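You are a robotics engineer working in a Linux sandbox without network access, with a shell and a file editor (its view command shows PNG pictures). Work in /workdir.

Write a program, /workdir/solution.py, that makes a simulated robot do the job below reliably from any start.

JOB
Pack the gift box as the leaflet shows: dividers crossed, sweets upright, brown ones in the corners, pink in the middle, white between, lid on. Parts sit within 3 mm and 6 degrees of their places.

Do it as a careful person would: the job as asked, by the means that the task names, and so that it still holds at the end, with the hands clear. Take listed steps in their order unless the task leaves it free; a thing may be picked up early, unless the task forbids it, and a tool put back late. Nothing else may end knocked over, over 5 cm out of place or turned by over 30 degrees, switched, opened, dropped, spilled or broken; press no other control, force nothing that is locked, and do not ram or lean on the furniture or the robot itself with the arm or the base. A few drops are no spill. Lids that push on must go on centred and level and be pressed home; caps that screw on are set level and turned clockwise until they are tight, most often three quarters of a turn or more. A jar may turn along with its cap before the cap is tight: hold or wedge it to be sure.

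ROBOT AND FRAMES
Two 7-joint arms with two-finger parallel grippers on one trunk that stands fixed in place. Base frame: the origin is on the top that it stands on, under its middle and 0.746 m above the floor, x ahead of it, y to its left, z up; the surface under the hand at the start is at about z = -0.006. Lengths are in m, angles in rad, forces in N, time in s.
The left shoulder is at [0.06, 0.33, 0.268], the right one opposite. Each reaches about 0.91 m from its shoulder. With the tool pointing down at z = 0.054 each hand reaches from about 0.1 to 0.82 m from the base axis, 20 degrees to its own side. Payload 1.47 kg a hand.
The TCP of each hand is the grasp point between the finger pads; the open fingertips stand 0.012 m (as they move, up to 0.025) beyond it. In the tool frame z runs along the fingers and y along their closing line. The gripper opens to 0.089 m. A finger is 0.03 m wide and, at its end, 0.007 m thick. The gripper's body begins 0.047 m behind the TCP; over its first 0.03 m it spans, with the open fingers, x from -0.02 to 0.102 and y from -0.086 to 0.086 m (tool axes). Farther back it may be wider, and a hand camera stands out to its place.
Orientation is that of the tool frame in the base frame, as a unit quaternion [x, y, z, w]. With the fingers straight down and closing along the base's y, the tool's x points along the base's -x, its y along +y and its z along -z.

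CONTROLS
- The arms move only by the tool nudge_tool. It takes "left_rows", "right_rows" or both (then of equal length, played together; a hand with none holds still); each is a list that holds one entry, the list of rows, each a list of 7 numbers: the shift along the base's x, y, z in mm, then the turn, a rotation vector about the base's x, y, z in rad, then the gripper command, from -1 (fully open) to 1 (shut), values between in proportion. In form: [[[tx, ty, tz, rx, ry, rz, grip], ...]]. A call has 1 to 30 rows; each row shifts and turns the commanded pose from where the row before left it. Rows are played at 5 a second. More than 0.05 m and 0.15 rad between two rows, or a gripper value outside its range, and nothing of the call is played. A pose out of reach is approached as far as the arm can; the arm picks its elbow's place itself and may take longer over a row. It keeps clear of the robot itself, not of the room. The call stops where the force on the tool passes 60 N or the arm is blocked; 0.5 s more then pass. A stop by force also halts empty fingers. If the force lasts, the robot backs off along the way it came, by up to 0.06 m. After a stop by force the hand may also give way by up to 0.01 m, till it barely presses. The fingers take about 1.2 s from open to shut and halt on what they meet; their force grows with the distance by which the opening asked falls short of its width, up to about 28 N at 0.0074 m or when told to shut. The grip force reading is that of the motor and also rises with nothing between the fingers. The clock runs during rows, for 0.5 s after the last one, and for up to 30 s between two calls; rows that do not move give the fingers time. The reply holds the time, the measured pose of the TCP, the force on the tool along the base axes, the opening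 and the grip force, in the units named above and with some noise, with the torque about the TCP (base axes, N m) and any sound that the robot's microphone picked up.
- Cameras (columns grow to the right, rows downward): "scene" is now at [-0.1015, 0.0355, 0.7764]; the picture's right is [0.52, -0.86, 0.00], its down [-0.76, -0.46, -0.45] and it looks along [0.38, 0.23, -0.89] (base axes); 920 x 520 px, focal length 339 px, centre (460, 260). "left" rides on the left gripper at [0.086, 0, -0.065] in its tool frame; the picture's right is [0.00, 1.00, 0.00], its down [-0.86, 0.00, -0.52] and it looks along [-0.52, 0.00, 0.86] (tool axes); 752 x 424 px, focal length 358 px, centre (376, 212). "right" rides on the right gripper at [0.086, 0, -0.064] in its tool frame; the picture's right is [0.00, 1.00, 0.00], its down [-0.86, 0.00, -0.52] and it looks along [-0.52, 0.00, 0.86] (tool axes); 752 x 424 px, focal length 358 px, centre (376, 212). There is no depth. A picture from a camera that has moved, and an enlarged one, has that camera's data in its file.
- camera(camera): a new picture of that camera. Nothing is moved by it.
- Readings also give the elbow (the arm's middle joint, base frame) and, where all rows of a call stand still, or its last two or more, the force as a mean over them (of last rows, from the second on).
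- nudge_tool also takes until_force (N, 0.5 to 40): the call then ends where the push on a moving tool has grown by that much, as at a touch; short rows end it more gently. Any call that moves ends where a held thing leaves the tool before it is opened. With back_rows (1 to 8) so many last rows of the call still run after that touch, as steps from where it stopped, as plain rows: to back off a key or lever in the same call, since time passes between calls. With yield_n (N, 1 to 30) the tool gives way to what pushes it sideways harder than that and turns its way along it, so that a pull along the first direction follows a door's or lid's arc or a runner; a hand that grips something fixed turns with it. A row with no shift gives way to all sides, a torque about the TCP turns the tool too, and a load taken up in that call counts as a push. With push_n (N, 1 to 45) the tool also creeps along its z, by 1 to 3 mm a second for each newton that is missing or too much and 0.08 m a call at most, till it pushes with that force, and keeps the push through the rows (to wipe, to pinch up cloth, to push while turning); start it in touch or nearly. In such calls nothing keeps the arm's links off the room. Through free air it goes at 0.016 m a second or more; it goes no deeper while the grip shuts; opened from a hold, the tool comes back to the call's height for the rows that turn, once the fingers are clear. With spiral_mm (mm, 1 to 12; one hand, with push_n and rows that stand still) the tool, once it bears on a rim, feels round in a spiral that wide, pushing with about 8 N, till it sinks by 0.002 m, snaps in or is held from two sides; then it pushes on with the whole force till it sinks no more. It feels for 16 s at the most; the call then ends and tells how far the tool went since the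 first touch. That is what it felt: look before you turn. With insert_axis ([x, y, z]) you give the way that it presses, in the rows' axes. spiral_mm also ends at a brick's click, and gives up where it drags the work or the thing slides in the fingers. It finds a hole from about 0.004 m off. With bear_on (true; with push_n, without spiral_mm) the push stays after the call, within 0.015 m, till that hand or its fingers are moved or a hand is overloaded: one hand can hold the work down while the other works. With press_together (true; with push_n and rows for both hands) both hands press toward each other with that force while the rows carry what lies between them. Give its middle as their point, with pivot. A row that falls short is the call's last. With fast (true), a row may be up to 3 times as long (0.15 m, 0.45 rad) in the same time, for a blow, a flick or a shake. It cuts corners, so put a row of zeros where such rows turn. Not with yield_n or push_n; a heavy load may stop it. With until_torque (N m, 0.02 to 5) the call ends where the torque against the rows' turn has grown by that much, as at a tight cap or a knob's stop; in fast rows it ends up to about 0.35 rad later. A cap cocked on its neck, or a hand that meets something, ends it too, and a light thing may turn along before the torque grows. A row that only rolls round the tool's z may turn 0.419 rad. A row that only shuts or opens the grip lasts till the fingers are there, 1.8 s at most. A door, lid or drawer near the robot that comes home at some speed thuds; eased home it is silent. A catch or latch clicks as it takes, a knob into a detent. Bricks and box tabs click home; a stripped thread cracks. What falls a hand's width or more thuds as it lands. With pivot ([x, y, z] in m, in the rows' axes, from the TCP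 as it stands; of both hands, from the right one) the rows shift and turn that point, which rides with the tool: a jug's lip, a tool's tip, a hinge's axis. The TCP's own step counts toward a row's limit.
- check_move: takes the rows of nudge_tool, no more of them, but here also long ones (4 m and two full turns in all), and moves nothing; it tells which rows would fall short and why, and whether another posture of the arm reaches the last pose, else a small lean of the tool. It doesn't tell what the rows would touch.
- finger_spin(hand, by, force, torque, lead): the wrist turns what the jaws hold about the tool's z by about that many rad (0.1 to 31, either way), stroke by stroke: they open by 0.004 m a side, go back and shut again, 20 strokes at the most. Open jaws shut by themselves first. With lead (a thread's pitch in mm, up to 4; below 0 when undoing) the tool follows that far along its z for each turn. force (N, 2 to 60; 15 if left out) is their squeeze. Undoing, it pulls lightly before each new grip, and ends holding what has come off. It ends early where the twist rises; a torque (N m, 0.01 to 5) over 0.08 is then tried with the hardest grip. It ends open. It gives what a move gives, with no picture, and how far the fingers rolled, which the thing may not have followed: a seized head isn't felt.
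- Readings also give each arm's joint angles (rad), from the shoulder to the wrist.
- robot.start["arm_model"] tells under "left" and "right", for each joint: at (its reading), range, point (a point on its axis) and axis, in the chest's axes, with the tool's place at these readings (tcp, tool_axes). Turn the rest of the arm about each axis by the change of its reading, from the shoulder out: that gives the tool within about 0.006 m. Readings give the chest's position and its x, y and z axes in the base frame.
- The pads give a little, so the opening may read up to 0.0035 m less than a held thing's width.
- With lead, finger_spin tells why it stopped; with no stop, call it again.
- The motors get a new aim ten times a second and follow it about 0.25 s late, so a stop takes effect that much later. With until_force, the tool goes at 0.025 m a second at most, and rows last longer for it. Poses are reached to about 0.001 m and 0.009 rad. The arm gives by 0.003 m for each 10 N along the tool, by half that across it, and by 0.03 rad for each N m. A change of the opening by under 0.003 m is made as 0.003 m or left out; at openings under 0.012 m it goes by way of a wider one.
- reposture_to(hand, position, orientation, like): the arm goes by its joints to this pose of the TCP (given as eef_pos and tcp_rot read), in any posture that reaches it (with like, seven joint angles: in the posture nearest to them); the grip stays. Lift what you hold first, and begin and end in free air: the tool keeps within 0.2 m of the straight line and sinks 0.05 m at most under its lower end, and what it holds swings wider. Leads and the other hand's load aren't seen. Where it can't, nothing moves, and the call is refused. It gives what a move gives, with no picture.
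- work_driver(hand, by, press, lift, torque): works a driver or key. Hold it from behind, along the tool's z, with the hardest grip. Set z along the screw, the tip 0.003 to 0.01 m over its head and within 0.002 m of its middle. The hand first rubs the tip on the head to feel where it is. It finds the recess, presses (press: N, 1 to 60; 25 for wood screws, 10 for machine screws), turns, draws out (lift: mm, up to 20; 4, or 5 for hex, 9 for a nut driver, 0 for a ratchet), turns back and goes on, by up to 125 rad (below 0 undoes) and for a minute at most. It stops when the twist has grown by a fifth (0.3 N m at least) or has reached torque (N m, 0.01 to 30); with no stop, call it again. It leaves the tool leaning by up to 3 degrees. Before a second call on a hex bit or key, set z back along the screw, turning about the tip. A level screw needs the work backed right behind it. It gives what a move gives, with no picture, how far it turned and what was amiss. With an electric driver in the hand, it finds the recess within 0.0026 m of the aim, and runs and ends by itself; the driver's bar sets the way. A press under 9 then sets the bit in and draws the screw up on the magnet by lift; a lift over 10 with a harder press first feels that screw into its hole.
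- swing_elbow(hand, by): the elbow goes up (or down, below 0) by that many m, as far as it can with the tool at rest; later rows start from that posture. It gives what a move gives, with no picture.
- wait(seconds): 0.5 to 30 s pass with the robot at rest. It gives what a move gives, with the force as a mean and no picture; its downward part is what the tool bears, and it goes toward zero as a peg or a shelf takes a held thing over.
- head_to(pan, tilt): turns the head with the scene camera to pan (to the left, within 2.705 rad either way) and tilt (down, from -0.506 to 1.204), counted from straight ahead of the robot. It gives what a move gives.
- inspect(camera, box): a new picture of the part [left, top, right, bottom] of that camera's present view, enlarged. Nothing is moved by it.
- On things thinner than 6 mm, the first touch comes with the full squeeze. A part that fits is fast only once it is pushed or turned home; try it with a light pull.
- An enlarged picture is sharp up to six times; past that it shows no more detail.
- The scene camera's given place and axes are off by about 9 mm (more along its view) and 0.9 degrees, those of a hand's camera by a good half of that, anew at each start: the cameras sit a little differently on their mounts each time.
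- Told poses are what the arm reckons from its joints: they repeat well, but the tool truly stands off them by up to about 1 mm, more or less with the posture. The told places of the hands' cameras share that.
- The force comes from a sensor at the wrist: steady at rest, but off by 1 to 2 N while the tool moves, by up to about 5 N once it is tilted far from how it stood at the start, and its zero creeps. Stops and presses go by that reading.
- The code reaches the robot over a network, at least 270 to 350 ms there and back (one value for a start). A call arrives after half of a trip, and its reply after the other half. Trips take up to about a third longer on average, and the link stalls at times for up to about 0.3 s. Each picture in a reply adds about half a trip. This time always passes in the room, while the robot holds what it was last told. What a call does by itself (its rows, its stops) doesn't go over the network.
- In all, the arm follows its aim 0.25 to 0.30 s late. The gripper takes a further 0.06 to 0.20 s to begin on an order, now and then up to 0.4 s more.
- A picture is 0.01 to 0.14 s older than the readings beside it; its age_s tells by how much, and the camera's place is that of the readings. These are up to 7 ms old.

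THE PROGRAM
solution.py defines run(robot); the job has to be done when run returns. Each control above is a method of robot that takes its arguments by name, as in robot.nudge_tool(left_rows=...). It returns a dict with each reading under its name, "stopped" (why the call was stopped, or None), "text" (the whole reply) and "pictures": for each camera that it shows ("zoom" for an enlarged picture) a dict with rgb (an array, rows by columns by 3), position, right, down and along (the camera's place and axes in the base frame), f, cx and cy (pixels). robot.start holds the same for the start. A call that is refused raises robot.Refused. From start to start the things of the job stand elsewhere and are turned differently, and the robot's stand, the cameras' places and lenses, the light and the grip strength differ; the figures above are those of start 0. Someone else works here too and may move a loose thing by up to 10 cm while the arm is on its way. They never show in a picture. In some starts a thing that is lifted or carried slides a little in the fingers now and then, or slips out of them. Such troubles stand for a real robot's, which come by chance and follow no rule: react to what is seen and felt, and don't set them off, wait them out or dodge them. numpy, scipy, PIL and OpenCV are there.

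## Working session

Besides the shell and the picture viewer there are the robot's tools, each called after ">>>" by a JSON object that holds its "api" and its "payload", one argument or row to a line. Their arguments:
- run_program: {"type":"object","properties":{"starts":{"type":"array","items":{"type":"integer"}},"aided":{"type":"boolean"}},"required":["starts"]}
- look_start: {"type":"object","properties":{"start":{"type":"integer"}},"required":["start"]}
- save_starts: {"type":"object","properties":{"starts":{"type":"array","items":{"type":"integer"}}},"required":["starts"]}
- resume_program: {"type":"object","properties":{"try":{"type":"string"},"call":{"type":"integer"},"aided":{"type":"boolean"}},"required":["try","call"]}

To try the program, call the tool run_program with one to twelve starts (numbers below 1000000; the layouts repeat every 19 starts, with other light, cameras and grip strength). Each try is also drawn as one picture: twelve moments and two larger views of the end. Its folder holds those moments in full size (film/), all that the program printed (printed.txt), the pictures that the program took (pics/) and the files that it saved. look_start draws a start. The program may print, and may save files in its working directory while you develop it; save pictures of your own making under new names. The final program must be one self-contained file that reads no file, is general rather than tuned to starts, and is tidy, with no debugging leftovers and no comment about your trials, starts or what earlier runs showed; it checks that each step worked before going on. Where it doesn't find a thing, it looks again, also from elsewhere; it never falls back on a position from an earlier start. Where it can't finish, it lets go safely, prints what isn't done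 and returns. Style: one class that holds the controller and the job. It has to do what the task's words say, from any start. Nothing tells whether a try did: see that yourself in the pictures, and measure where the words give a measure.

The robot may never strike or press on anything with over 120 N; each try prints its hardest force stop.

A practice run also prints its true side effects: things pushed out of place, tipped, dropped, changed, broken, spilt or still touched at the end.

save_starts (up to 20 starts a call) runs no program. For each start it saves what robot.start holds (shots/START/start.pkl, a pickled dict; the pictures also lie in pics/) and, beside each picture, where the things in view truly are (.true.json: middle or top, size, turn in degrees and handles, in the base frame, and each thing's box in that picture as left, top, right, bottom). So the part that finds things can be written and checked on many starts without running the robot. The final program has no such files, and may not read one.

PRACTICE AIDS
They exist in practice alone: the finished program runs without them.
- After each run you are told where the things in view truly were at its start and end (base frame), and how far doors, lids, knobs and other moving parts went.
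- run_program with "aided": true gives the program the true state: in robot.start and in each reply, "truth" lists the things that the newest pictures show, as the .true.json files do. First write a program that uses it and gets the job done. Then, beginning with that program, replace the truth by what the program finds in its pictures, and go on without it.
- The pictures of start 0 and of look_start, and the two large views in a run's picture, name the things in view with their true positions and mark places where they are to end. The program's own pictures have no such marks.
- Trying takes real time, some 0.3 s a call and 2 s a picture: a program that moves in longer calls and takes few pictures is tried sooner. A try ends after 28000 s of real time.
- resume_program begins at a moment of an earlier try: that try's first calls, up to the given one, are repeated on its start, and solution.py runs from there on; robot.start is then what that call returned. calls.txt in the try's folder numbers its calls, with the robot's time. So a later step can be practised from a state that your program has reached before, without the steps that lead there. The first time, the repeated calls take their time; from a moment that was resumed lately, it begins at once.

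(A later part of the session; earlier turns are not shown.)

```bash
cd /workdir && sed -n 420,900p dev/job.py
```

```text
        raise RuntimeError("it does not keep still")

    def take(self, plan, clearance, opening, leeway=0.0):
        """Lowers the open fingers round a thing, feeling for the last stretch, closes them and lifts it."""
        hand, goal = plan.hand, joined(plan.thing, plan.grip)
        self.settle(hand, raised(goal, clearance))
        touched = self.feel(hand, goal)
        tips = placed(self.hand_pose(hand), [[0, way * (plan.wide / 2 + 3 * MM), 0] for way in (-1, 1)])
        self.bumps += [[*tip, 3 * MM] for tip in tips]
        need(not touched or self.hand_pose(hand)[2] < goal[2] + leeway, "the fingers met something")
        if touched:
            self.drive(hand, raised(self.aim[hand], -1 * MM), 4 * MM)
        self.set_jaw(hand, opening)
        self.load = plan
        need(self.grips(hand), "the fingers closed on nothing")
        plan.held = joined(inverse(self.hand_pose(hand)), plan.thing)
        plan.held[1] = 0
        self.move(hand, raised(self.aim[hand], 15 * MM), stride=4 * MM)
        self.bumps = []

    def let_go(self, hand, opening):
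        self.load = None
        self.set_jaw(hand, opening)

    def seat(self, plan):
        """The hand's pose that brings the held thing to its place."""
        return joined(self.box, plan.place, inverse(plan.held))

    def line_up(self, plan, heights):
        """Lowers a held thing toward its place in stages, looking at the box before each."""
        hand, stage = plan.hand, 0
        self.travel(hand, self.seat(plan))
        for _ in range(len(heights) + 5):
            need(self.grips(hand), "it slipped out of the fingers")
            before = self.seat(plan)
            if not self.measure_box(self.look(hand)):
                self.rise(hand, 0.15)
                self.see_box(hand)
            goal = self.seat(plan)
            if apart(goal, before) + BOX_OUTER * abs(wrapped(goal[3] - before[3])) > 4 * MM:
                self.travel(hand, goal)
                stage = 0
            else:
                need(stage == 0 or not self.feel(hand, raised(goal, heights[stage])), "it met something")
                self.settle(hand, raised(goal, heights[stage]))
                stage += 1
            if stage == len(heights):
                return
        raise RuntimeError("it does not keep still")

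    def lower_in(self, hand, seat):
        """Lowers by feel; where it catches, lifts a little and tries beside it. Returns how far it stays short."""
        def press(force):
            self.feel(hand, np.r_[self.aim[hand][:2], seat[2] - 5 * MM, seat[3:]], force)
            return self.hand_pose(hand)[2] - seat[2]

        for x, y in NUDGES[1:] + NUDGES[:1]:
            short = press(2.5)
            if 1.5 * MM < short < 6.5 * MM:
                short = press(9.0)
            if short < 4.5 * MM:
                return short
            self.move(hand, raised(self.aim[hand], 2.5 * MM))
            self.settle(hand, raised(seat, short + 2 * MM) + pose_of(*turned(seat[3]) @ [x, y, 0]))
        return press(2.5)

    def recover(self):
        """Sets down what a hand still holds, where it was taken from, and lifts both hands clear."""
        plan, self.load = self.load, None
        if plan is not None:
            self.searches.clear()
            self.mishap = True
            if self.grips(plan.hand):
                goal = joined(plan.thing, inverse(plan.held))
                self.travel(plan.hand, goal)
                self.settle(plan.hand, raised(goal, 25 * MM))
                self.lower_in(plan.hand, goal)
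            self.set_jaw(plan.hand, plan.wide)
        for hand in SIDE:
            self.rise(hand)

    # ------------------------------------------------------------ dividers

    def loose_dividers(self, view, area, spread, slots_up):
        z = self.table + DIVIDER_IN_RACK
        found = [np.r_[pose[:2], z, pose[3:]] for pose in find_dividers(view, area, z, spread)
                 if apart(pose, self.box) > BOX_OUTER and (notch_depth(view, pose) > 0.14) == slots_up]
        return sorted(found, key=lambda pose: -pose[0])

    def pack_divider(self, number):
        slots_up, places = number < 2, [SLOTS[number], SLOTS[number] + pose_of(yaw=np.pi)]
        fallen = self.fallen_divider(slots_up) if self.mishap and self.rack_place is not None else None
        plan = self.take_from_rack(slots_up, places) if fallen is None else self.pick_up_divider(fallen, places)
        hand = plan.hand
        plan.held[[3, 5]] = 0
        view = seen_from(self.hand_pose(hand), self.look(hand))
        plan.held, _ = fit([view], DIVIDER, slid_to_corners(view, plan.held, 3 * MM),
                           [2 * MM, 0.5 * MM, 0, 0.01, 0, 0], 1.2 * MM)
        self.line_up(plan, [BOX_TOP - BOX_FLOOR + MOST_SLIDE] * 2)
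        need(self.lower_in(hand, self.seat(plan)) < MOST_SLIDE, "it does not go into its guides")
        self.let_go(hand, 14 * MM)
        self.rise(hand)
        self.press_divider(hand, plan.place[3])
        self.dividers_in += 1

    def take_from_rack(self, slots_up, places):
        divider = self.find(f"divider with its slots {'up' if slots_up else 'down'}", "left",
                            lambda view: self.loose_dividers(view, TABLE_AREA, LEVEL, slots_up))
        plan = self.approach(divider, lambda view, near: self.loose_dividers(view, (*near, 0.14), SLIDING, slots_up),
                             lambda pose: ways_round(pose, 2, FACE_GRIPS, places, 20 * MM))
        self.rack_place = plan.thing
        self.take(plan, 18 * MM - plan.grip[2], 0)
        return plan

    def press_divider(self, hand, yaw=None):
        """Presses on the dividers that run one way, to feel that they are down and how high the hand reads them."""
        top = pose_of(z=DIVIDERS_TOP - 1 * MM, yaw=self.square_to_box(hand) if yaw is None else yaw)
        self.jaw[hand] = 41 * MM
        self.travel(hand, joined(self.box, top))
        self.see_box(hand)
        goal = joined(self.box, top)
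        self.travel(hand, goal)
        self.settle(hand, raised(goal, 20 * MM))
        self.feel(hand, raised(goal, -6 * MM))
        error = self.hand_pose(hand)[2] - goal[2]
        need(abs(error) < 3.5 * MM, "a divider does not stand as high as it should")
        self.height_error[hand] = error

    # ------------------------------------------------------------ dividers that have fallen

    def strays(self, spot):
        """Two views of a spot, and the dividers there that stand neither in the rack nor in their guides."""
        def in_rack(pose):
            level = abs(turned(*pose[3:])[2, 2]) > 0.997 and abs(pose[2] - self.table - DIVIDER_IN_RACK) < 7 * MM
            return level and not self.in_box(pose)

        hand, view = self.look_at(spot, 0.14)
        views = [view, self.look_at(spot, 0.14, unlike=hand)[1]]
        known = [joined(self.box, slot) for slot in SLOTS[:self.dividers_in]]
        found = any_dividers(views, (*spot[:2], 0.14), self.table, known)
        return views, sorted((item for item in found if not in_rack(item[0])), key=lambda item: -item[1])

    def fallen_divider(self, slots_up):
        """A divider that lies between the rack and the box, with its z toward the edge that belongs on top."""
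        for part in (0.5, 0, 1):
            for glimpse, share in self.strays(self.rack_place + part * (self.box - self.rack_place))[1]:
                views, found = self.strays(glimpse) if share > 0.4 else ([], [])
                if found and found[0][1] > 0.62:
                    sides = [found[0][0], joined(found[0][0], pose_of(roll=np.pi))]
                    return sorted(sides, key=lambda pose: sum(notch_depth(view, pose) for view in views))[slots_up]
        return None

    def pick_up_divider(self, pose, places):
        """Takes a fallen divider by its faces if it still stands, else by its edges. Returns the plan for it."""
        upright, standing = pose_of(*pose[:5]), abs(wrapped(pose[5])) < np.pi / 4
        plan = self.choose(ways_round(upright, 2, FACE_GRIPS if standing else EDGE_GRIPS, places,
                                      (20 + 12 * abs(np.sin(pose[5]))) * MM))
        self.jaw[plan.hand] = plan.wide
        self.travel(plan.hand, raised(joined(plan.thing, plan.grip), 0.06))
        self.take(plan, 30 * MM, *((0, 3 * MM) if standing else (20 * MM, 6.5 * MM)))
        self.rise(plan.hand, 0.13)
        return plan if standing else self.hand_over(plan, joined(inverse(plan.thing), pose), places)

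    def hand_over(self, plan, lie, places):
        """Passes a divider that is held by its edges to the other hand, which takes it by its faces."""
        giver, taker = plan.hand, OTHER[plan.hand]
        top_side = np.sign(placed(lie, [0, 0, 1])[1])
        offer = joined(pose_of(0.36, 0, 0.3, roll=-SIDE[giver] * np.pi / 4),
                       pose_of(yaw=np.pi * (top_side == SIDE[giver])))
        divider = joined(offer, pose_of(roll=-top_side * QUARTER), pose_of(yaw=np.pi))
        grip = FACE_GRIPS[0][1] if plan.grip[0] < -50 * MM else pose_of(-CELL)
        self.move(giver, joined(offer, inverse(plan.held)), unwind=True)
        self.jaw[taker] = 24 * MM
        self.move(taker, joined(divider, grip, pose_of(z=0.06)), unwind=True)
        self.move(taker, joined(divider, grip), stride=6 * MM)
        self.set_jaw(taker, 0)
        need(self.grips(taker), "the other hand closed on nothing")
        self.let_go(giver, 34 * MM)
        place = min(places, key=lambda place: self.strain(taker, joined(self.box, place, grip)))
        self.load = SimpleNamespace(hand=taker, thing=self.rack_place, held=inverse(grip), place=place, wide=20 * MM)
        self.move(giver, joined(self.aim[giver], pose_of(z=0.08)), stride=0.01)
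        return self.load

    # ------------------------------------------------------------ sweets

    def tray_level(self):
        """The height of the middle of a sweet on the tray."""
        return self.table + TRAY_FLOOR + FOOT_BELOW

    def loose_sweets(self, view, area, z, kind):
        return [pose_of(*sweet.pose[:2], z) for sweet in find_sweets(view, area, z)
                if sweet.kind == kind and sweet.share > 0.66 and apart(sweet.pose, self.box) > 0.088]

    def next_sweet(self, kind):
        """An upright sweet of a kind and its neighbours. After a mishap, none is taken to be upright unseen."""
        def search(view):
            spots = sweet_spots(view, TABLE_AREA, z)[::-1] if self.spilt else []
            return self.loose_sweets(view, TABLE_AREA, z, kind) + [spot for spot in spots if not self.in_box(spot)]

        z = self.tray_level()
        if not self.spilt:
            return self.find(f"{kind} sweet", "right", search), []
        for spot in self.sightings("right", search):
            sweet = self.stand_up(spot)
            if sweet and sweet.kind == kind:
                return sweet.pose, sweet.neighbours
        raise RuntimeError(f"no {kind} sweet is to be seen")

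    def pack_sweet(self, cell):
        kind, handling = CELLS[cell], HANDLING[CELLS[cell]]
        grips = [(0, pose_of(-OUT_OF_CORNER * all(cell), 0, -CUP_DEPTH, yaw)) for yaw in (0, np.pi)]
        sweet, neighbours = self.next_sweet(kind)
        plan = self.approach(sweet, lambda view, near: self.loose_sweets(view, (*near, 0.055), sweet[2], kind),
                             lambda pose: ways_round(pose, 12, grips, [place_in(cell)], 44 * MM), neighbours)
        hand, self.in_doubt = plan.hand, cell
        self.vacated.append(plan.thing)
        self.take(plan, 18 * MM + CUP_DEPTH, handling.hold)
        plan.held[4:] = 0
        drop = OVER_DIVIDERS + self.height_error[hand] + plan.held[2] - plan.place[2]
        self.line_up(plan, (drop + 20 * MM, drop))
        for opening in (35 * MM, 24.5 * MM, 32 * MM):
            self.let_go(hand, opening)
        self.rise(hand)
        view = self.look(hand)
        self.measure_box(view)
        self.centre_sweet(cell, self.offset(cell, hand, view))
        self.in_doubt = None

    def offset(self, cell, hand, view):
        """How far a sweet stands from the middle of its cell, along the box's axes. Infinite if it is not seen."""
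        place = place_in(cell)
        if CELLS[cell] == "brown":
            close = self.enlarged(hand, view, joined(self.box, place))
            pose, plainness = slid_to_brown(seen_from(self.box, close), place)
            seen = plainness > 0.2
        else:
            pose, share = fit([seen_from(self.box, view)], SWEETS[CELLS[cell]], place, [5 * MM, 5 * MM, 0, 0, 0, 0])
            seen = share > 0.5
        return (pose - place)[:2] if seen else np.full(2, np.inf)

    def centre_sweet(self, cell, offset):
        """Counts a cell as packed once its sweet stands in the middle, drawing it there by its top if need be."""
        slack = 2 * MM if cell in self.packed else HANDLING[CELLS[cell]].slack
        self.packed.discard(cell)
        if np.linalg.norm(offset) > slack:
            place, self.in_doubt = place_in(cell), cell
            sweet = self.examine(joined(self.box, place))
            need(sweet and sweet.upright and sweet.kind == CELLS[cell], "it does not stand in its cell")
            if not any(cell):
                place[3] = np.arctan2(*within(self.box, sweet.pose[:3])[1::-1]) + QUARTER
            back, wide = (OUT_OF_CORNER + 1.5 * MM, 29.5 * MM) if all(cell) else (0, 32 * MM)
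            grips = [(0, pose_of(-back, 0, OVER_DIVIDERS - place[2], yaw)) for yaw in (0, np.pi)]
            self.draw_to_middle(cell, self.choose(ways_round(joined(self.box, place), 1, grips, [place], wide)))
        self.packed.add(cell)

    def draw_to_middle(self, cell, plan):
        """Pinches a sweet above the dividers and moves it over. In a corner the fingers have little room."""
        hand, handling, room = plan.hand, HANDLING[CELLS[cell]], (2 if all(cell) else 7) * MM
        grip = raised(plan.grip, self.height_error[hand])
        self.jaw[hand] = plan.wide
        for draws in range(4):
            self.travel(hand, joined(self.box, plan.place, grip))
            offset = self.offset(cell, hand, self.see_box(hand))
            need(np.isfinite(offset).all(), "it does not stand in its cell")
            if np.linalg.norm(offset) < handling.slack + 0.25 * MM * (draws - 1):
                return
            outward, across, _ = np.r_[offset, 0] @ turned(plan.place[3])
            start, end = (joined(self.box, plan.place, pose_of(min(x, 0), y), grip)
                          for x, y in ((outward, np.clip(across, -room, room)), (-outward, 0)))
            self.settle(hand, raised(start, 16 * MM))
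            self.feel(hand, start)
            need(self.hand_pose(hand)[2] < start[2] + 1.5 * MM, "the fingers met something")
            self.set_jaw(hand, handling.draw)
            self.settle(hand, raised(end, 1 * MM))
            self.set_jaw(hand, plan.wide)
        raise RuntimeError("it does not stay in the middle of its cell")

    # ------------------------------------------------------------ sweets that have fallen

    def cell_at(self, spot):
        return next((cell for cell in CELLS if apart(spot, joined(self.box, place_in(cell))) < 14 * MM), None)

    def check_sweets(self):
        """Takes out of the box what has fallen into it, and centres the sweets that were pushed aside."""
        _, view = self.look_at(self.box, 0.12)
        need(self.measure_box(view), "the box is not where it was seen")
        spots = [joined(self.box, place_in(self.in_doubt))] if self.in_doubt else []
        for spot in sweet_spots(view, (*self.box[:2], 0.12), self.tray_level()) + spots:
            if self.in_box(spot) and self.cell_at(spot) not in self.packed:
                self.stand_up(spot)
        hand, view = self.look_at(self.box, 0.12)
        need(self.measure_box(view), "the box is not where it was seen")
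        for cell, offset in [(cell, self.offset(cell, hand, view)) for cell in sorted(self.packed)]:
            self.centre_sweet(cell, offset)
        self.in_doubt = None

    def examine(self, spot):
        """The sweet nearest a spot, as enlarged views from two sides show it, with its neighbours. Or None."""
        hand, view = self.look_at(spot)
        spots = sweet_spots(view, (*spot[:2], 0.11), self.tray_level())
        spot = min((other for other in spots if apart(other, spot) < 0.035),
                   key=lambda other: apart(other, spot), default=spot)
        first = self.enlarged(hand, view, spot)
        sweet = recognise([first, self.enlarged(*self.look_at(spot, unlike=hand), spot)], spot)
        if sweet:
            sweet.neighbours = [other for other in spots if other is not spot and apart(other, sweet.pose) > 0.024]
        return sweet

    def stand_up(self, spot):
        """Sees to it that the loose sweet at a spot stands upright and out of the box. Returns it, or None."""
        sweet, berth = self.examine(spot), None
        cell = sweet and self.cell_at(sweet.pose)
        if cell and sweet.upright and sweet.kind == CELLS[cell]:
            self.packed.add(cell)
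        if sweet is None or cell in self.packed:
            return None
        for _ in range(7):
            if sweet.upright and not self.in_box(sweet.pose):
                return sweet
            berth = self.free_spot(sweet) if berth is None else berth
            self.shift_sweet(sweet, berth)
            sweet = self.examine(berth)
            need(sweet, "it is not where it was set down")
        raise RuntimeError("it does not stand up")

    def free_spot(self, sweet):
        """A place that a sweet was taken from and where no other one lies now."""
        for spot in reversed(self.vacated):
            others = sweet_spots(self.look_at(spot)[1], (*spot[:2], 0.08), self.tray_level())
            if all(apart(other, spot) > 0.048 or apart(other, sweet.pose) < 0.024 for other in others):
                return spot
        return self.vacated[-1] if self.in_box(sweet.pose) and self.vacated else sweet.pose

    def shift_sweet(self, sweet, spot):
        """Takes a sweet however it lies and sets it down at a spot, as nearly upright as the hand can lean."""
        lowest = self.table + (DIVIDERS_TOP - 0.7 * MM) * self.in_box(sweet.pose)
        height = max(-BALL_DEPTH, lowest - sweet.pose[2])
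        width = 2 * np.sqrt(BALL ** 2 - np.clip(height, 0, 9 * MM) ** 2)
        obstacles, picks = self.obstacles(sweet.neighbours), []
        for turn, back, wide in product(range(24), (-11, -5, 0, 5, 11), (width + 15 * MM, width + 8 * MM)):
            thing = pose_of(*sweet.pose[:3], self.box[3] + turn * np.pi / 12)
            grip = pose_of(-back * MM, 0, height)
            axis = within(thing, placed(sweet.pose, [0, 0, 1]))
            lean = np.clip(wrapped(np.arctan2(-axis[0], axis[2]) - 1) + 1, 0, MOST_LEAN * (back >= 0))
            cost = 4 * np.arccos(min((turned(0, lean) @ axis)[2], 1)) + abs(back - 5 * lean) / 6 - 140 * wide
            picks.append((cost + 2 * crowding(joined(thing, grip), wide, obstacles), thing, grip, lean, wide))
        ways = []
        for cost, thing, grip, lean, wide in sorted(picks, key=lambda pick: pick[0])[:12]:
            places = [joined(inverse(self.box), pose_of(*spot[:3], k * np.pi / 4, lean)) for k in range(8)]
            ways += ways_round(thing, 1, [(cost, grip)], places, wide)
        plan = self.choose(ways)
        hand = plan.hand
        plan.thing = raised(plan.thing, self.height_error[hand])
        self.jaw[hand] = plan.wide
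        self.travel(hand, joined(plan.thing, plan.grip))
        self.take(plan, 26 * MM, width - 4 * MM, 2 * MM)
        self.travel(hand, self.seat(plan))
        self.move(hand, raised(self.seat(plan), 35 * MM))
        self.feel(hand, raised(self.seat(plan), -5 * MM), 2)
        self.let_go(hand, 44 * MM)
        self.rise(hand)

    # ------------------------------------------------------------ lid

    def lids(self, view, area):
        if self.lid_place is None:
            return [pose_of(*pose[:2], self.table, pose[3]) for pose in self.squares(view, area, LID)
                    if not self.in_box(pose)]
        pose = find_fallen_lid(view, area, self.table)
        return [] if pose is None else [pose]

    def measure_lid(self, plan):
        plan.held, share = best_fit(seen_from(self.hand_pose(plan.hand), self.look(plan.hand)), LID,
                                    [raised(plan.held, -slide * MM) for slide in (0, 7, 14)],
                                    [5 * MM, 5 * MM, 3 * MM, 0.1, 0.05, 0.05], 8 * MM)
        need(share > 0.5, "it is not in the fingers")

    def press_lid(self, plan, nudge):
        """Sets the lid level on the box and presses it down, no harder than it takes. True if it went home."""
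        hand = plan.hand
        for height in (10 * MM, 3 * MM):
            self.measure_lid(plan)
            self.settle(hand, raised(self.seat(plan), LID_DEPTH + height) + pose_of(*nudge))
        goal = raised(self.aim[hand], -LID_DEPTH - 20 * MM)
        for force in (4, 12, 30):
            self.feel(hand, goal, force)
            self.measure_lid(plan)
            gap = lid_gap(joined(inverse(self.box), self.hand_pose(hand), plan.held))
            if not 1.5 * MM < gap < LID_DEPTH - 4 * MM:
                break
        return gap < 2 * MM

    def put_lid(self):
        def ways(pose):
            return ways_round(pose, 4, BOW_GRIPS, alike(pose_of(z=BOX_TOP - LID_DEPTH), 4), 60 * MM)

        lid = self.find("lid", "left", lambda view: self.lids(view, TABLE_AREA))
        clear_of_box = self.lid_place is None or apart(lid, self.box) > 0.19
        if clear_of_box:
            self.check_sweets()
            # The held lid will hide the box, so the hand for it looks at the box now.
            plan = self.choose(ways(lid), roughly=True)
            self.travel(plan.hand, raised(joined(self.box, plan.place, plan.grip), 0.05), roughly=True)
            self.see_box(plan.hand)
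        plan = self.approach(lid, lambda view, near: self.lids(view, (*near, 0.22)), ways)
        hand = plan.hand
        self.lid_place = plan.thing if self.lid_place is None else self.lid_place
        self.take(plan, 22 * MM, 30 * MM)
        plan.thing = nearest_turn(self.lid_place, 4, plan.thing)
        need(clear_of_box, "it lay against the box")
        for nudge in NUDGES[:5]:
            self.travel(hand, self.seat(plan))
            if self.press_lid(plan, 1.7 * nudge):
                break
        else:
            raise RuntimeError("it does not go home")
        self.let_go(hand, 60 * MM)
        self.rise(hand, 0.14)
        pose, share = fit([seen_from(self.box, self.look(hand))], LID, plan.place, [5 * MM] * 3 + [0.05] * 3)
        need(share > 0.5 and lid_gap(pose) < 3 * MM, "it does not stay on")
        self.lid_on = True

    # ------------------------------------------------------------ the job

    def pending(self):
        """The steps that are still to do, in their order: (name, action, arguments)."""
        steps = [(f"check of the {hand} camera", self.calibrate, (hand,))
                 for hand in ("right", "left") if hand not in self.lens]
        steps += [(f"divider {number + 1}", self.pack_divider, (number,))
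                  for number in range(self.dividers_in, len(SLOTS))]
        steps += [(f"check of the dividers by the {hand} hand", self.press_divider, (hand,))
                  for hand in SIDE if hand not in self.height_error]
        steps += [("check of the sweets", self.check_sweets, ())] * bool(self.in_doubt)
        steps += [(f"{kind} sweet {cell}", self.pack_sweet, (cell,))
                  for cell, kind in CELLS.items() if cell not in self.packed]
        return steps + [("lid", self.put_lid, ())] * (not self.lid_on)

    def trouble_with(self, action, *arguments):
        """Does something. Returns what went wrong, or None."""
        try:
            action(*arguments)
        except (RuntimeError, ValueError, cv2.error, self.robot.Refused) as trouble:
            return str(trouble)
        return None

    def attempt(self, action, arguments):
        """Tries a step once, and frees the hands if it fails. Returns what went wrong, or None."""
        trouble = self.trouble_with(self.find_box) if self.box_lost else None
        trouble = trouble or self.trouble_with(action, *arguments)
        if trouble:
            self.trouble_with(self.recover)
        return trouble

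    def begin(self):
        self.robot.head_to(pan=0.0, tilt=1.1)
        for hand in SIDE:
            self.drive(hand, np.r_[0.35, self.aim[hand][1], 0.28, self.aim[hand][3:]], 0.035)

    def work(self):
        failures = Counter()
        while steps := self.pending():
            name, action, arguments = steps[0]
            trouble = self.attempt(action, arguments)
            failures[name] += bool(trouble)
            self.mishap = bool(trouble) and (self.mishap or failures[name] > 1)
            if self.mishap and action == self.pack_sweet:
                self.in_doubt = arguments[0]
            self.spilt |= bool(self.in_doubt)
            if failures[name] == ATTEMPTS:
                print(f"Not done: {name} ({trouble})", *(later[0] for later in steps[1:]), sep=", ")
                break
        for hand in SIDE:
            self.trouble_with(self.park, hand)


def run(robot):
    packer = BoxPacker(robot)
    packer.begin()
    packer.work()
```

```bash
cd /workdir && sed -n 1,380p dev/vision.py
```

```text
"""Packs the gift box: crossed dividers, nine sweets by colour, then the lid.

A thing's pose is [x, y, z, yaw, pitch, roll] in the base frame. Things are found by
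matching templates in top views and measured by fitting their outlines to edges.
"""
from collections import Counter
from functools import cache
from itertools import product
from types import SimpleNamespace

import cv2
import numpy as np
from numpy.lib.stride_tricks import sliding_window_view
from scipy.ndimage import gaussian_filter1d
from scipy.optimize import least_squares
from scipy.spatial.transform import Rotation

MM = 0.001
QUARTER = np.pi / 2

# The box and the lid are measured from the middle of their foot.
BOX_OUTER, BOX_INNER, BOX_TOP, BOX_FLOOR = 75 * MM, 71.8 * MM, 39.5 * MM, 4 * MM
CELL = 48 * MM
LID_HALF, LID_TOP, RIBBON_HALF, BOW_WIDTH = 79 * MM, 20.5 * MM, 9 * MM, 37.6 * MM
# A divider is measured from its middle, a sweet from the middle of its ball.
DIVIDER_HALF = np.array([71, 1, 11]) * MM
DIVIDER_IN_RACK = 17 * MM
BALL, CUP_RIM, CUP_FOOT = 14.6 * MM, 16 * MM, 11.3 * MM
RIM_BELOW, FOOT_BELOW = 1.8 * MM, 16.6 * MM
TRAY_FLOOR = 4.3 * MM


# ---------------------------------------------------------------- geometry

def turned(yaw, pitch=0.0, roll=0.0):
    return Rotation.from_euler("ZYX", [yaw, pitch, roll]).as_matrix()


def placed(pose, points):
    """Points of a thing's own frame in the base frame."""
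    return pose[:3] + np.asarray(points) @ turned(*pose[3:]).T


def within(pose, points):
    """Points of the base frame in a thing's own frame."""
    return (np.asarray(points) - pose[:3]) @ turned(*pose[3:])


def pose_of(x=0.0, y=0.0, z=0.0, yaw=0.0, pitch=0.0, roll=0.0):
    return np.array([x, y, z, yaw, pitch, roll], float)


def joined(*poses):
    """The last pose in the frame that the first is given in; each is given in the one before."""
    place, turn = np.zeros(3), np.eye(3)
    for pose in poses:
        place, turn = place + turn @ pose[:3], turn @ turned(*pose[3:])
    return np.r_[place, Rotation.from_matrix(turn).as_euler("ZYX")]


def inverse(pose):
    return np.r_[within(pose, np.zeros(3)), Rotation.from_matrix(turned(*pose[3:]).T).as_euler("ZYX")]


def raised(pose, by):
    return pose + pose_of(z=by)


def wrapped(angle, period=2 * np.pi):
    return (angle + period / 2) % period - period / 2


def unit(vectors):
    return vectors / (np.linalg.norm(vectors, axis=-1, keepdims=True) + 1e-12)


def apart(a, b):
    return float(np.hypot(a[0] - b[0], a[1] - b[1]))


def project(view, points, lens=None):
    """Pixels of points. A lens holds the camera's shift, turn and focal length error."""
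    lens = view.lens if lens is None else lens
    local = ((points - view.origin) @ view.axes - lens[:3]) @ cv2.Rodrigues(lens[3:6])[0]
    depth = np.maximum(local[..., 2:], 1e-3)
    return local[..., :2] / depth * view.focal * (1 + lens[6]) + view.centre


def eye(view):
    return view.origin + view.axes @ view.lens[:3]


def seen_from(pose, view):
    """The same view, with its camera given in a pose's frame."""
    moved = {"origin": within(pose, view.origin), "axes": turned(*pose[3:]).T @ view.axes}
    return SimpleNamespace(**{**vars(view), **moved})


def in_sight(view, pixels):
    """Which pixels lie within the picture and are not hidden by the fingers."""
    column, row = np.moveaxis(pixels.round().clip(0, np.array(view.clear.shape[::-1]) - 1).astype(int), -1, 0)
    return view.clear[row, column] > 0


def hide_fingers(view, hand, opening):
    """Marks what the fingers of the hand that carries the camera hide."""
    shortfall = np.interp(opening / MM, [30, 45, 60, 89], [0, 1.5, 4, 13])
    for way, (half, thickness, start) in product((-1, 1), ((16.5, 8, 1), (11, 16, 8), (12, 22, 32))):
        corners = product((-half, half), way * (opening / MM / 2 + np.array([-0.5, thickness])),
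                          shortfall + np.array([start, 65]))
        pixels = project(view, placed(hand, np.array(list(corners)) * MM))
        cv2.fillConvexPoly(view.clear, cv2.convexHull(pixels.round().astype(np.int32)), 0)


# ---------------------------------------------------------------- colours

def make_view(picture, lens):
    """A picture with its camera, balanced so that the bright greys come out as 1."""
    rgb = np.asarray(picture["rgb"], np.float32)
    some = rgb[::4, ::4].reshape(-1, 3) + 1
    some = some[some.sum(1) >= np.percentile(some.sum(1), 40)]
    some = some[some.min(1) >= np.median(some.min(1))]
    axes = np.array([picture["right"], picture["down"], picture["along"]], float).T
    return SimpleNamespace(
        rgb=rgb / np.median(some, axis=0), lens=lens, focal=picture["f"],
        clear=np.pad(np.ones(np.array(rgb.shape[:2]) - 4, np.uint8), 2),
        origin=np.array(picture["position"], float),
        axes=Rotation.from_matrix(axes).as_matrix(),
        centre=np.array([picture["cx"], picture["cy"]]) - 0.5)


def balanced_like(wide, close):
    """An enlarged view, in the colours that the same things have in the whole view."""
    corner = (wide.centre - close.centre * wide.focal / close.focal).round().clip(0).astype(int)
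    height, width = (np.array(close.clear.shape) * wide.focal / close.focal).astype(int)
    close.rgb *= wide.rgb[corner[1]:, corner[0]:][:height, :width].mean((0, 1)) / close.rgb.mean((0, 1))
    return close


def sample(image, pixels):
    pixels = pixels.astype(np.float32)
    return cv2.remap(image, pixels[..., 0], pixels[..., 1], cv2.INTER_LINEAR,
                     borderMode=cv2.BORDER_REPLICATE)


def ramp(value, zero, one):
    return np.clip((value - zero) / (one - zero), 0, 1)


def lightness(rgb):
    return (rgb[..., 0] + rgb[..., 1]) / 2


def yellowness(rgb):
    return 1.5 * rgb[..., 1] - rgb[..., 2] - 0.5 * rgb[..., 0]


def navy(rgb):
    light = lightness(rgb)
    return ramp((rgb[..., 2] - light) / (rgb[..., 2] + 0.05), 0.08, 0.25) * ramp(light, 0.75, 0.55)


def gold(rgb):
    return ramp(yellowness(rgb) / (np.minimum(rgb[..., 1], 0.8) + 0.08), 0.13, 0.25)


def pink(rgb):
    red = (rgb[..., 0] - rgb[..., 1]) / (rgb[..., 0] + 0.3)
    return ramp(red, 0.17, 0.27) * ramp(rgb[..., 2] / (rgb[..., 1] + 0.01), 0.85, 1.0)


def brown(rgb):
    red, green, blue = np.moveaxis(np.log(rgb + 0.03), -1, 0)
    reddish = ramp(red + 0.4 * blue - 1.4 * green, 0.03, 0.11)
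    return reddish * ramp(rgb[..., 1], 0.5, 0.4) * (1 - navy(rgb)) * (1 - pink(rgb))


def redness(rgb):
    red, green, blue = np.moveaxis(np.log(rgb + 0.03), -1, 0)
    return np.minimum(red - green, red + 0.4 * blue - 1.4 * green)


def white(rgb):
    return ramp(rgb.max(-1) / (rgb.min(-1) + 0.01), 1.6, 1.3) * ramp(rgb[..., 1], 0.18, 0.38)


def flecked(rgb):
    """Where a picture shows the sprinkles of a ball, and not plain faces or the pleats of a cup."""
    corners = cv2.cornerMinEigenVal(cv2.GaussianBlur(np.log(lightness(rgb) + 0.4), (0, 0), 0.8), 5)
    return cv2.medianBlur((255 * ramp(np.sqrt(corners.clip(0)), 0.007, 0.013)).astype(np.uint8), 13) / 255


# ---------------------------------------------------------------- outlines
# An outline holds, for each sample: the point, the way along the edge and the way out.

def edge(start, end, outward, count):
    start, end = np.asarray(start, float), np.asarray(end, float)
    points = np.linspace(start, end, count)
    return np.stack(np.broadcast_arrays(points, unit(end - start), np.asarray(outward, float)), 1)


def seen_edge(start, end, body, viewer, count):
    """An edge whose way out leads, as the viewer sees it, away from the point `body`."""
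    start, end = np.asarray(start, float), np.asarray(end, float)
    across = unit(np.cross(end - start, start - viewer))
    return edge(start, end, across * np.sign(across @ (start - body)), count)


def on_four_sides(side_outline, viewer):
    turns = [turned(k * QUARTER) for k in range(4)]
    return np.concatenate([part @ turn.T for turn in turns for part in side_outline(viewer @ turn)])


def box_outline(viewer):
    def line(half, z, way):
        return edge([half, -0.93 * half, z], [half, 0.93 * half, z], [way, 0, 0], 28)

    def side(viewer):
        return [line(BOX_OUTER, 0 if viewer[0] > BOX_OUTER else BOX_TOP, 1),
                line(BOX_INNER, BOX_TOP - 1.2 * MM if viewer[0] > BOX_INNER else BOX_FLOOR, -1)]
    return on_four_sides(side, viewer)


def lid_outline(viewer):
    def side(viewer):
        z = 0.5 * MM if viewer[0] > LID_HALF else LID_TOP
        for way in (-1, 1):
            yield edge([LID_HALF, way * 13 * MM, z], [LID_HALF, way * 75 * MM, z], [1, 0, 0], 14)
            yield edge([30 * MM, way * RIBBON_HALF, LID_TOP], [75 * MM, way * RIBBON_HALF, LID_TOP],
                       [0, -way, 0], 8)
    return on_four_sides(side, viewer)


def divider_outline(viewer):
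    """The edges between a face that looks at the viewer and one that looks away, and the top corners."""
    parts = []
    for along, count in ((0, 30), (1, 3), (2, 6)):
        first, second = [axis for axis in range(3) if axis != along]
        for a, b in ((-1, -1), (-1, 1), (1, -1), (1, 1)):
            facing = a * viewer[first] > DIVIDER_HALF[first], b * viewer[second] > DIVIDER_HALF[second]
            if facing[0] != facing[1] or (along == 1 and facing[1]):
                ends = np.zeros((2, 3))
                ends[:, first], ends[:, second] = a, b
                ends[:, along] = np.array([-1, 1]) * (1 - 2.2 / count)
                parts.append(seen_edge(*(ends * DIVIDER_HALF), np.zeros(3), viewer, count))
    return np.concatenate(parts)


def round_outline(viewer, points_for):
    """The outline of a sweet, whose points follow from the normals that graze its ball."""
    sight = unit(viewer)
    first = unit(np.cross(sight, [0.31, 0.95, 0.02]))
    angles = np.linspace(0, 2 * np.pi, 60, endpoint=False)[:, None]
    outward = np.cos(angles) * first + np.sin(angles) * np.cross(sight, first)
    grazing = unit(outward + sight * BALL / np.linalg.norm(viewer))
    return np.stack([points_for(grazing, unit(grazing * [1, 1, 0])), np.cross(sight, outward), outward], 1)


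def hull_outline(viewer, ball=BALL, rings=((CUP_RIM, RIM_BELOW), (CUP_FOOT, FOOT_BELOW))):
    """The hull of a sweet's ball and the rings of its paper cup."""
    def points_for(grazing, level):
        options = np.array([ball * grazing] + [radius * level - [0, 0, below] for radius, below in rings])
        return options[(options * grazing).sum(2).argmax(0), np.arange(len(level))]
    return round_outline(viewer, points_for)


def ball_outline(viewer):
    """What the paper cup leaves to be seen of a sweet's ball."""
    def points_for(grazing, level):
        covered = BALL * grazing[:, 2:] < -RIM_BELOW
        return np.where(covered, BALL * level - [0, 0, RIM_BELOW], BALL * grazing)
    return round_outline(viewer, points_for)


def finger_outline(opening):
    """The fingertips, from the middle of their ends, with the camera toward -x."""
    parts = []
    for way in (-1, 1):
        scale, pad = np.array([1, way, 1]) * MM, [0, way * opening / 2, 0]
        for start, end, outward in (([-15.4, 2.9, 2.6], [-15.4, 5.7, 2.6], [-1, 0, 0]),
                                    ([-15.4, 7, 4.5], [-15.4, 7, 14], [0, way, 0]),
                                    ([-11, -0.45, 3.2], [11, -0.45, 3.2], [0, -way, 0])):
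            parts.append(edge(start * scale + pad, end * scale + pad, outward, 10))
    return np.concatenate(parts)


# A contrast rates how much each place along a line across the outline looks like its edge.

def navy_contrast(slope, inner):
    cool = ramp(inner[..., 0] / (inner[..., 2] + 0.02), 1.35, 1.1) * ramp(lightness(inner), 0.75, 0.55)
    return (2 * slope[..., 0] - 1.2 * slope[..., 2]) * cool


def gold_contrast(slope, inner):
    return -2.5 * yellowness(slope) * ramp(gold(inner), 0.0, 0.3)


def black_contrast(slope, inner):
    return lightness(slope) * ramp(lightness(inner), 0.55, 0.35)


def brown_contrast(slope, inner):
    return np.maximum(slope @ [-4, 0, 4], slope @ [-3.2, 8, -3.2]) * ramp(brown(inner), 0.0, 0.5)


def white_contrast(slope, inner):
    return np.maximum(-lightness(slope), 0.5 * lightness(slope)) * ramp(lightness(inner), 0.25, 0.45)


def pink_contrast(slope, inner):
    return (2 * slope[..., 1] - 1.5 * slope[..., 0] - 0.5 * slope[..., 2]) * 1.5 * ramp(pink(inner), 0.0, 0.3)


BOX = SimpleNamespace(outline=box_outline, contrast=navy_contrast)
LID = SimpleNamespace(outline=lid_outline, contrast=navy_contrast)
DIVIDER = SimpleNamespace(outline=divider_outline, contrast=gold_contrast)
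SWEETS = {"brown": SimpleNamespace(outline=hull_outline, contrast=brown_contrast, colour=brown, distinct=0.15),
          "white": SimpleNamespace(outline=ball_outline, contrast=white_contrast, colour=white, distinct=0.15),
          "pink": SimpleNamespace(outline=ball_outline, contrast=pink_contrast, colour=pink, distinct=0.9)}


# ---------------------------------------------------------------- fitting

def match(view, model, pose, reach):
    """Finds the edges of the picture that lie within `reach` of a thing's outline."""
    local = model.outline(within(pose, eye(view)))
    pixels, ahead, beyond = (project(view, placed(pose, local[:, 0] + step * MM))
                             for step in (0, local[:, 1], local[:, 2]))
    along = unit(ahead - pixels)
    normal = along[:, ::-1] * [-1, 1]
    normal *= np.sign(((beyond - pixels) * normal).sum(1))[:, None]
    scale = view.focal / np.linalg.norm(pose[:3] - eye(view))
    span = max(2.0, reach * scale)
    steps = np.arange(-np.ceil(span) - 3, np.ceil(span) + 3.1, 0.5)
    lines = pixels[:, None] + steps[:, None] * normal[:, None]
    profile = np.mean([sample(view.rgb, lines + k * along[:, None]) for k in (-1.5, -0.5, 0.5, 1.5)], 0)
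    slope = gaussian_filter1d(profile, 1.8, axis=1, order=1) * 2
    inner = np.roll(gaussian_filter1d(profile, 1.5, axis=1), 4, axis=1)
    strength = model.contrast(slope, inner)
    peaks = (strength >= np.roll(strength, 1, 1)) & (strength > np.roll(strength, -1, 1))
    nearness = (abs(steps) <= span) * (1 - 0.5 * (steps / span) ** 2)
    rated = strength * peaks * nearness * in_sight(view, lines)
    best = rated.argmax(1).clip(1, len(steps) - 2)
    before, top, after = (strength[np.arange(len(best)), best + k] for k in (-1, 0, 1))
    offset = steps[best] + 0.25 * (before - after) / np.minimum(before - 2 * top + after, -1e-9)
    found = rated.max(1) > 0.015
    return SimpleNamespace(
        view=view, points=local[found, 0], normal=normal[found], offset=offset[found], span=span,
        pixels=(pixels + offset[:, None] * normal)[found], scale=scale,
        shown=int(in_sight(view, pixels).sum()), total=len(local))


def misses(edges, pose, lens=None):
    """How far the matched edges lie from the outline, in units of their usual scatter."""
    pixels = project(edges.view, placed(pose, edges.points), lens)
    return ((pixels - edges.pixels) * edges.normal).sum(1) / (edges.span / 4)


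def solve(residuals, guess, prior, spread, robust=True):
    """Robust least squares, drawn toward the prior. A spread of zero holds a value fixed."""
    free = spread > 0

    def full(steps):
        values = prior.copy()
        values[free] += steps * spread[free]
        return values

    def terms(steps):
        errors = residuals(full(steps))
        return np.r_[np.sign(errors) * np.sqrt(np.log1p(errors ** 2)) if robust else errors, steps]
    start = (guess - prior)[free] / spread[free]
    return full(least_squares(terms, start, max_nfev=12, ftol=1e-4).x)


def fit(views, model, prior, spread, reach=6 * MM):
    """The pose that fits the views best, and the share of the outline that bears it out."""
    prior, spread = np.array(prior, float), np.array(spread, float)
    pose = prior
    for share in (1, 0.6, 0.3, 0.15, 0.1):
        matches = [match(view, model, pose, max(reach * share, 1.2 * MM)) for view in views]
```

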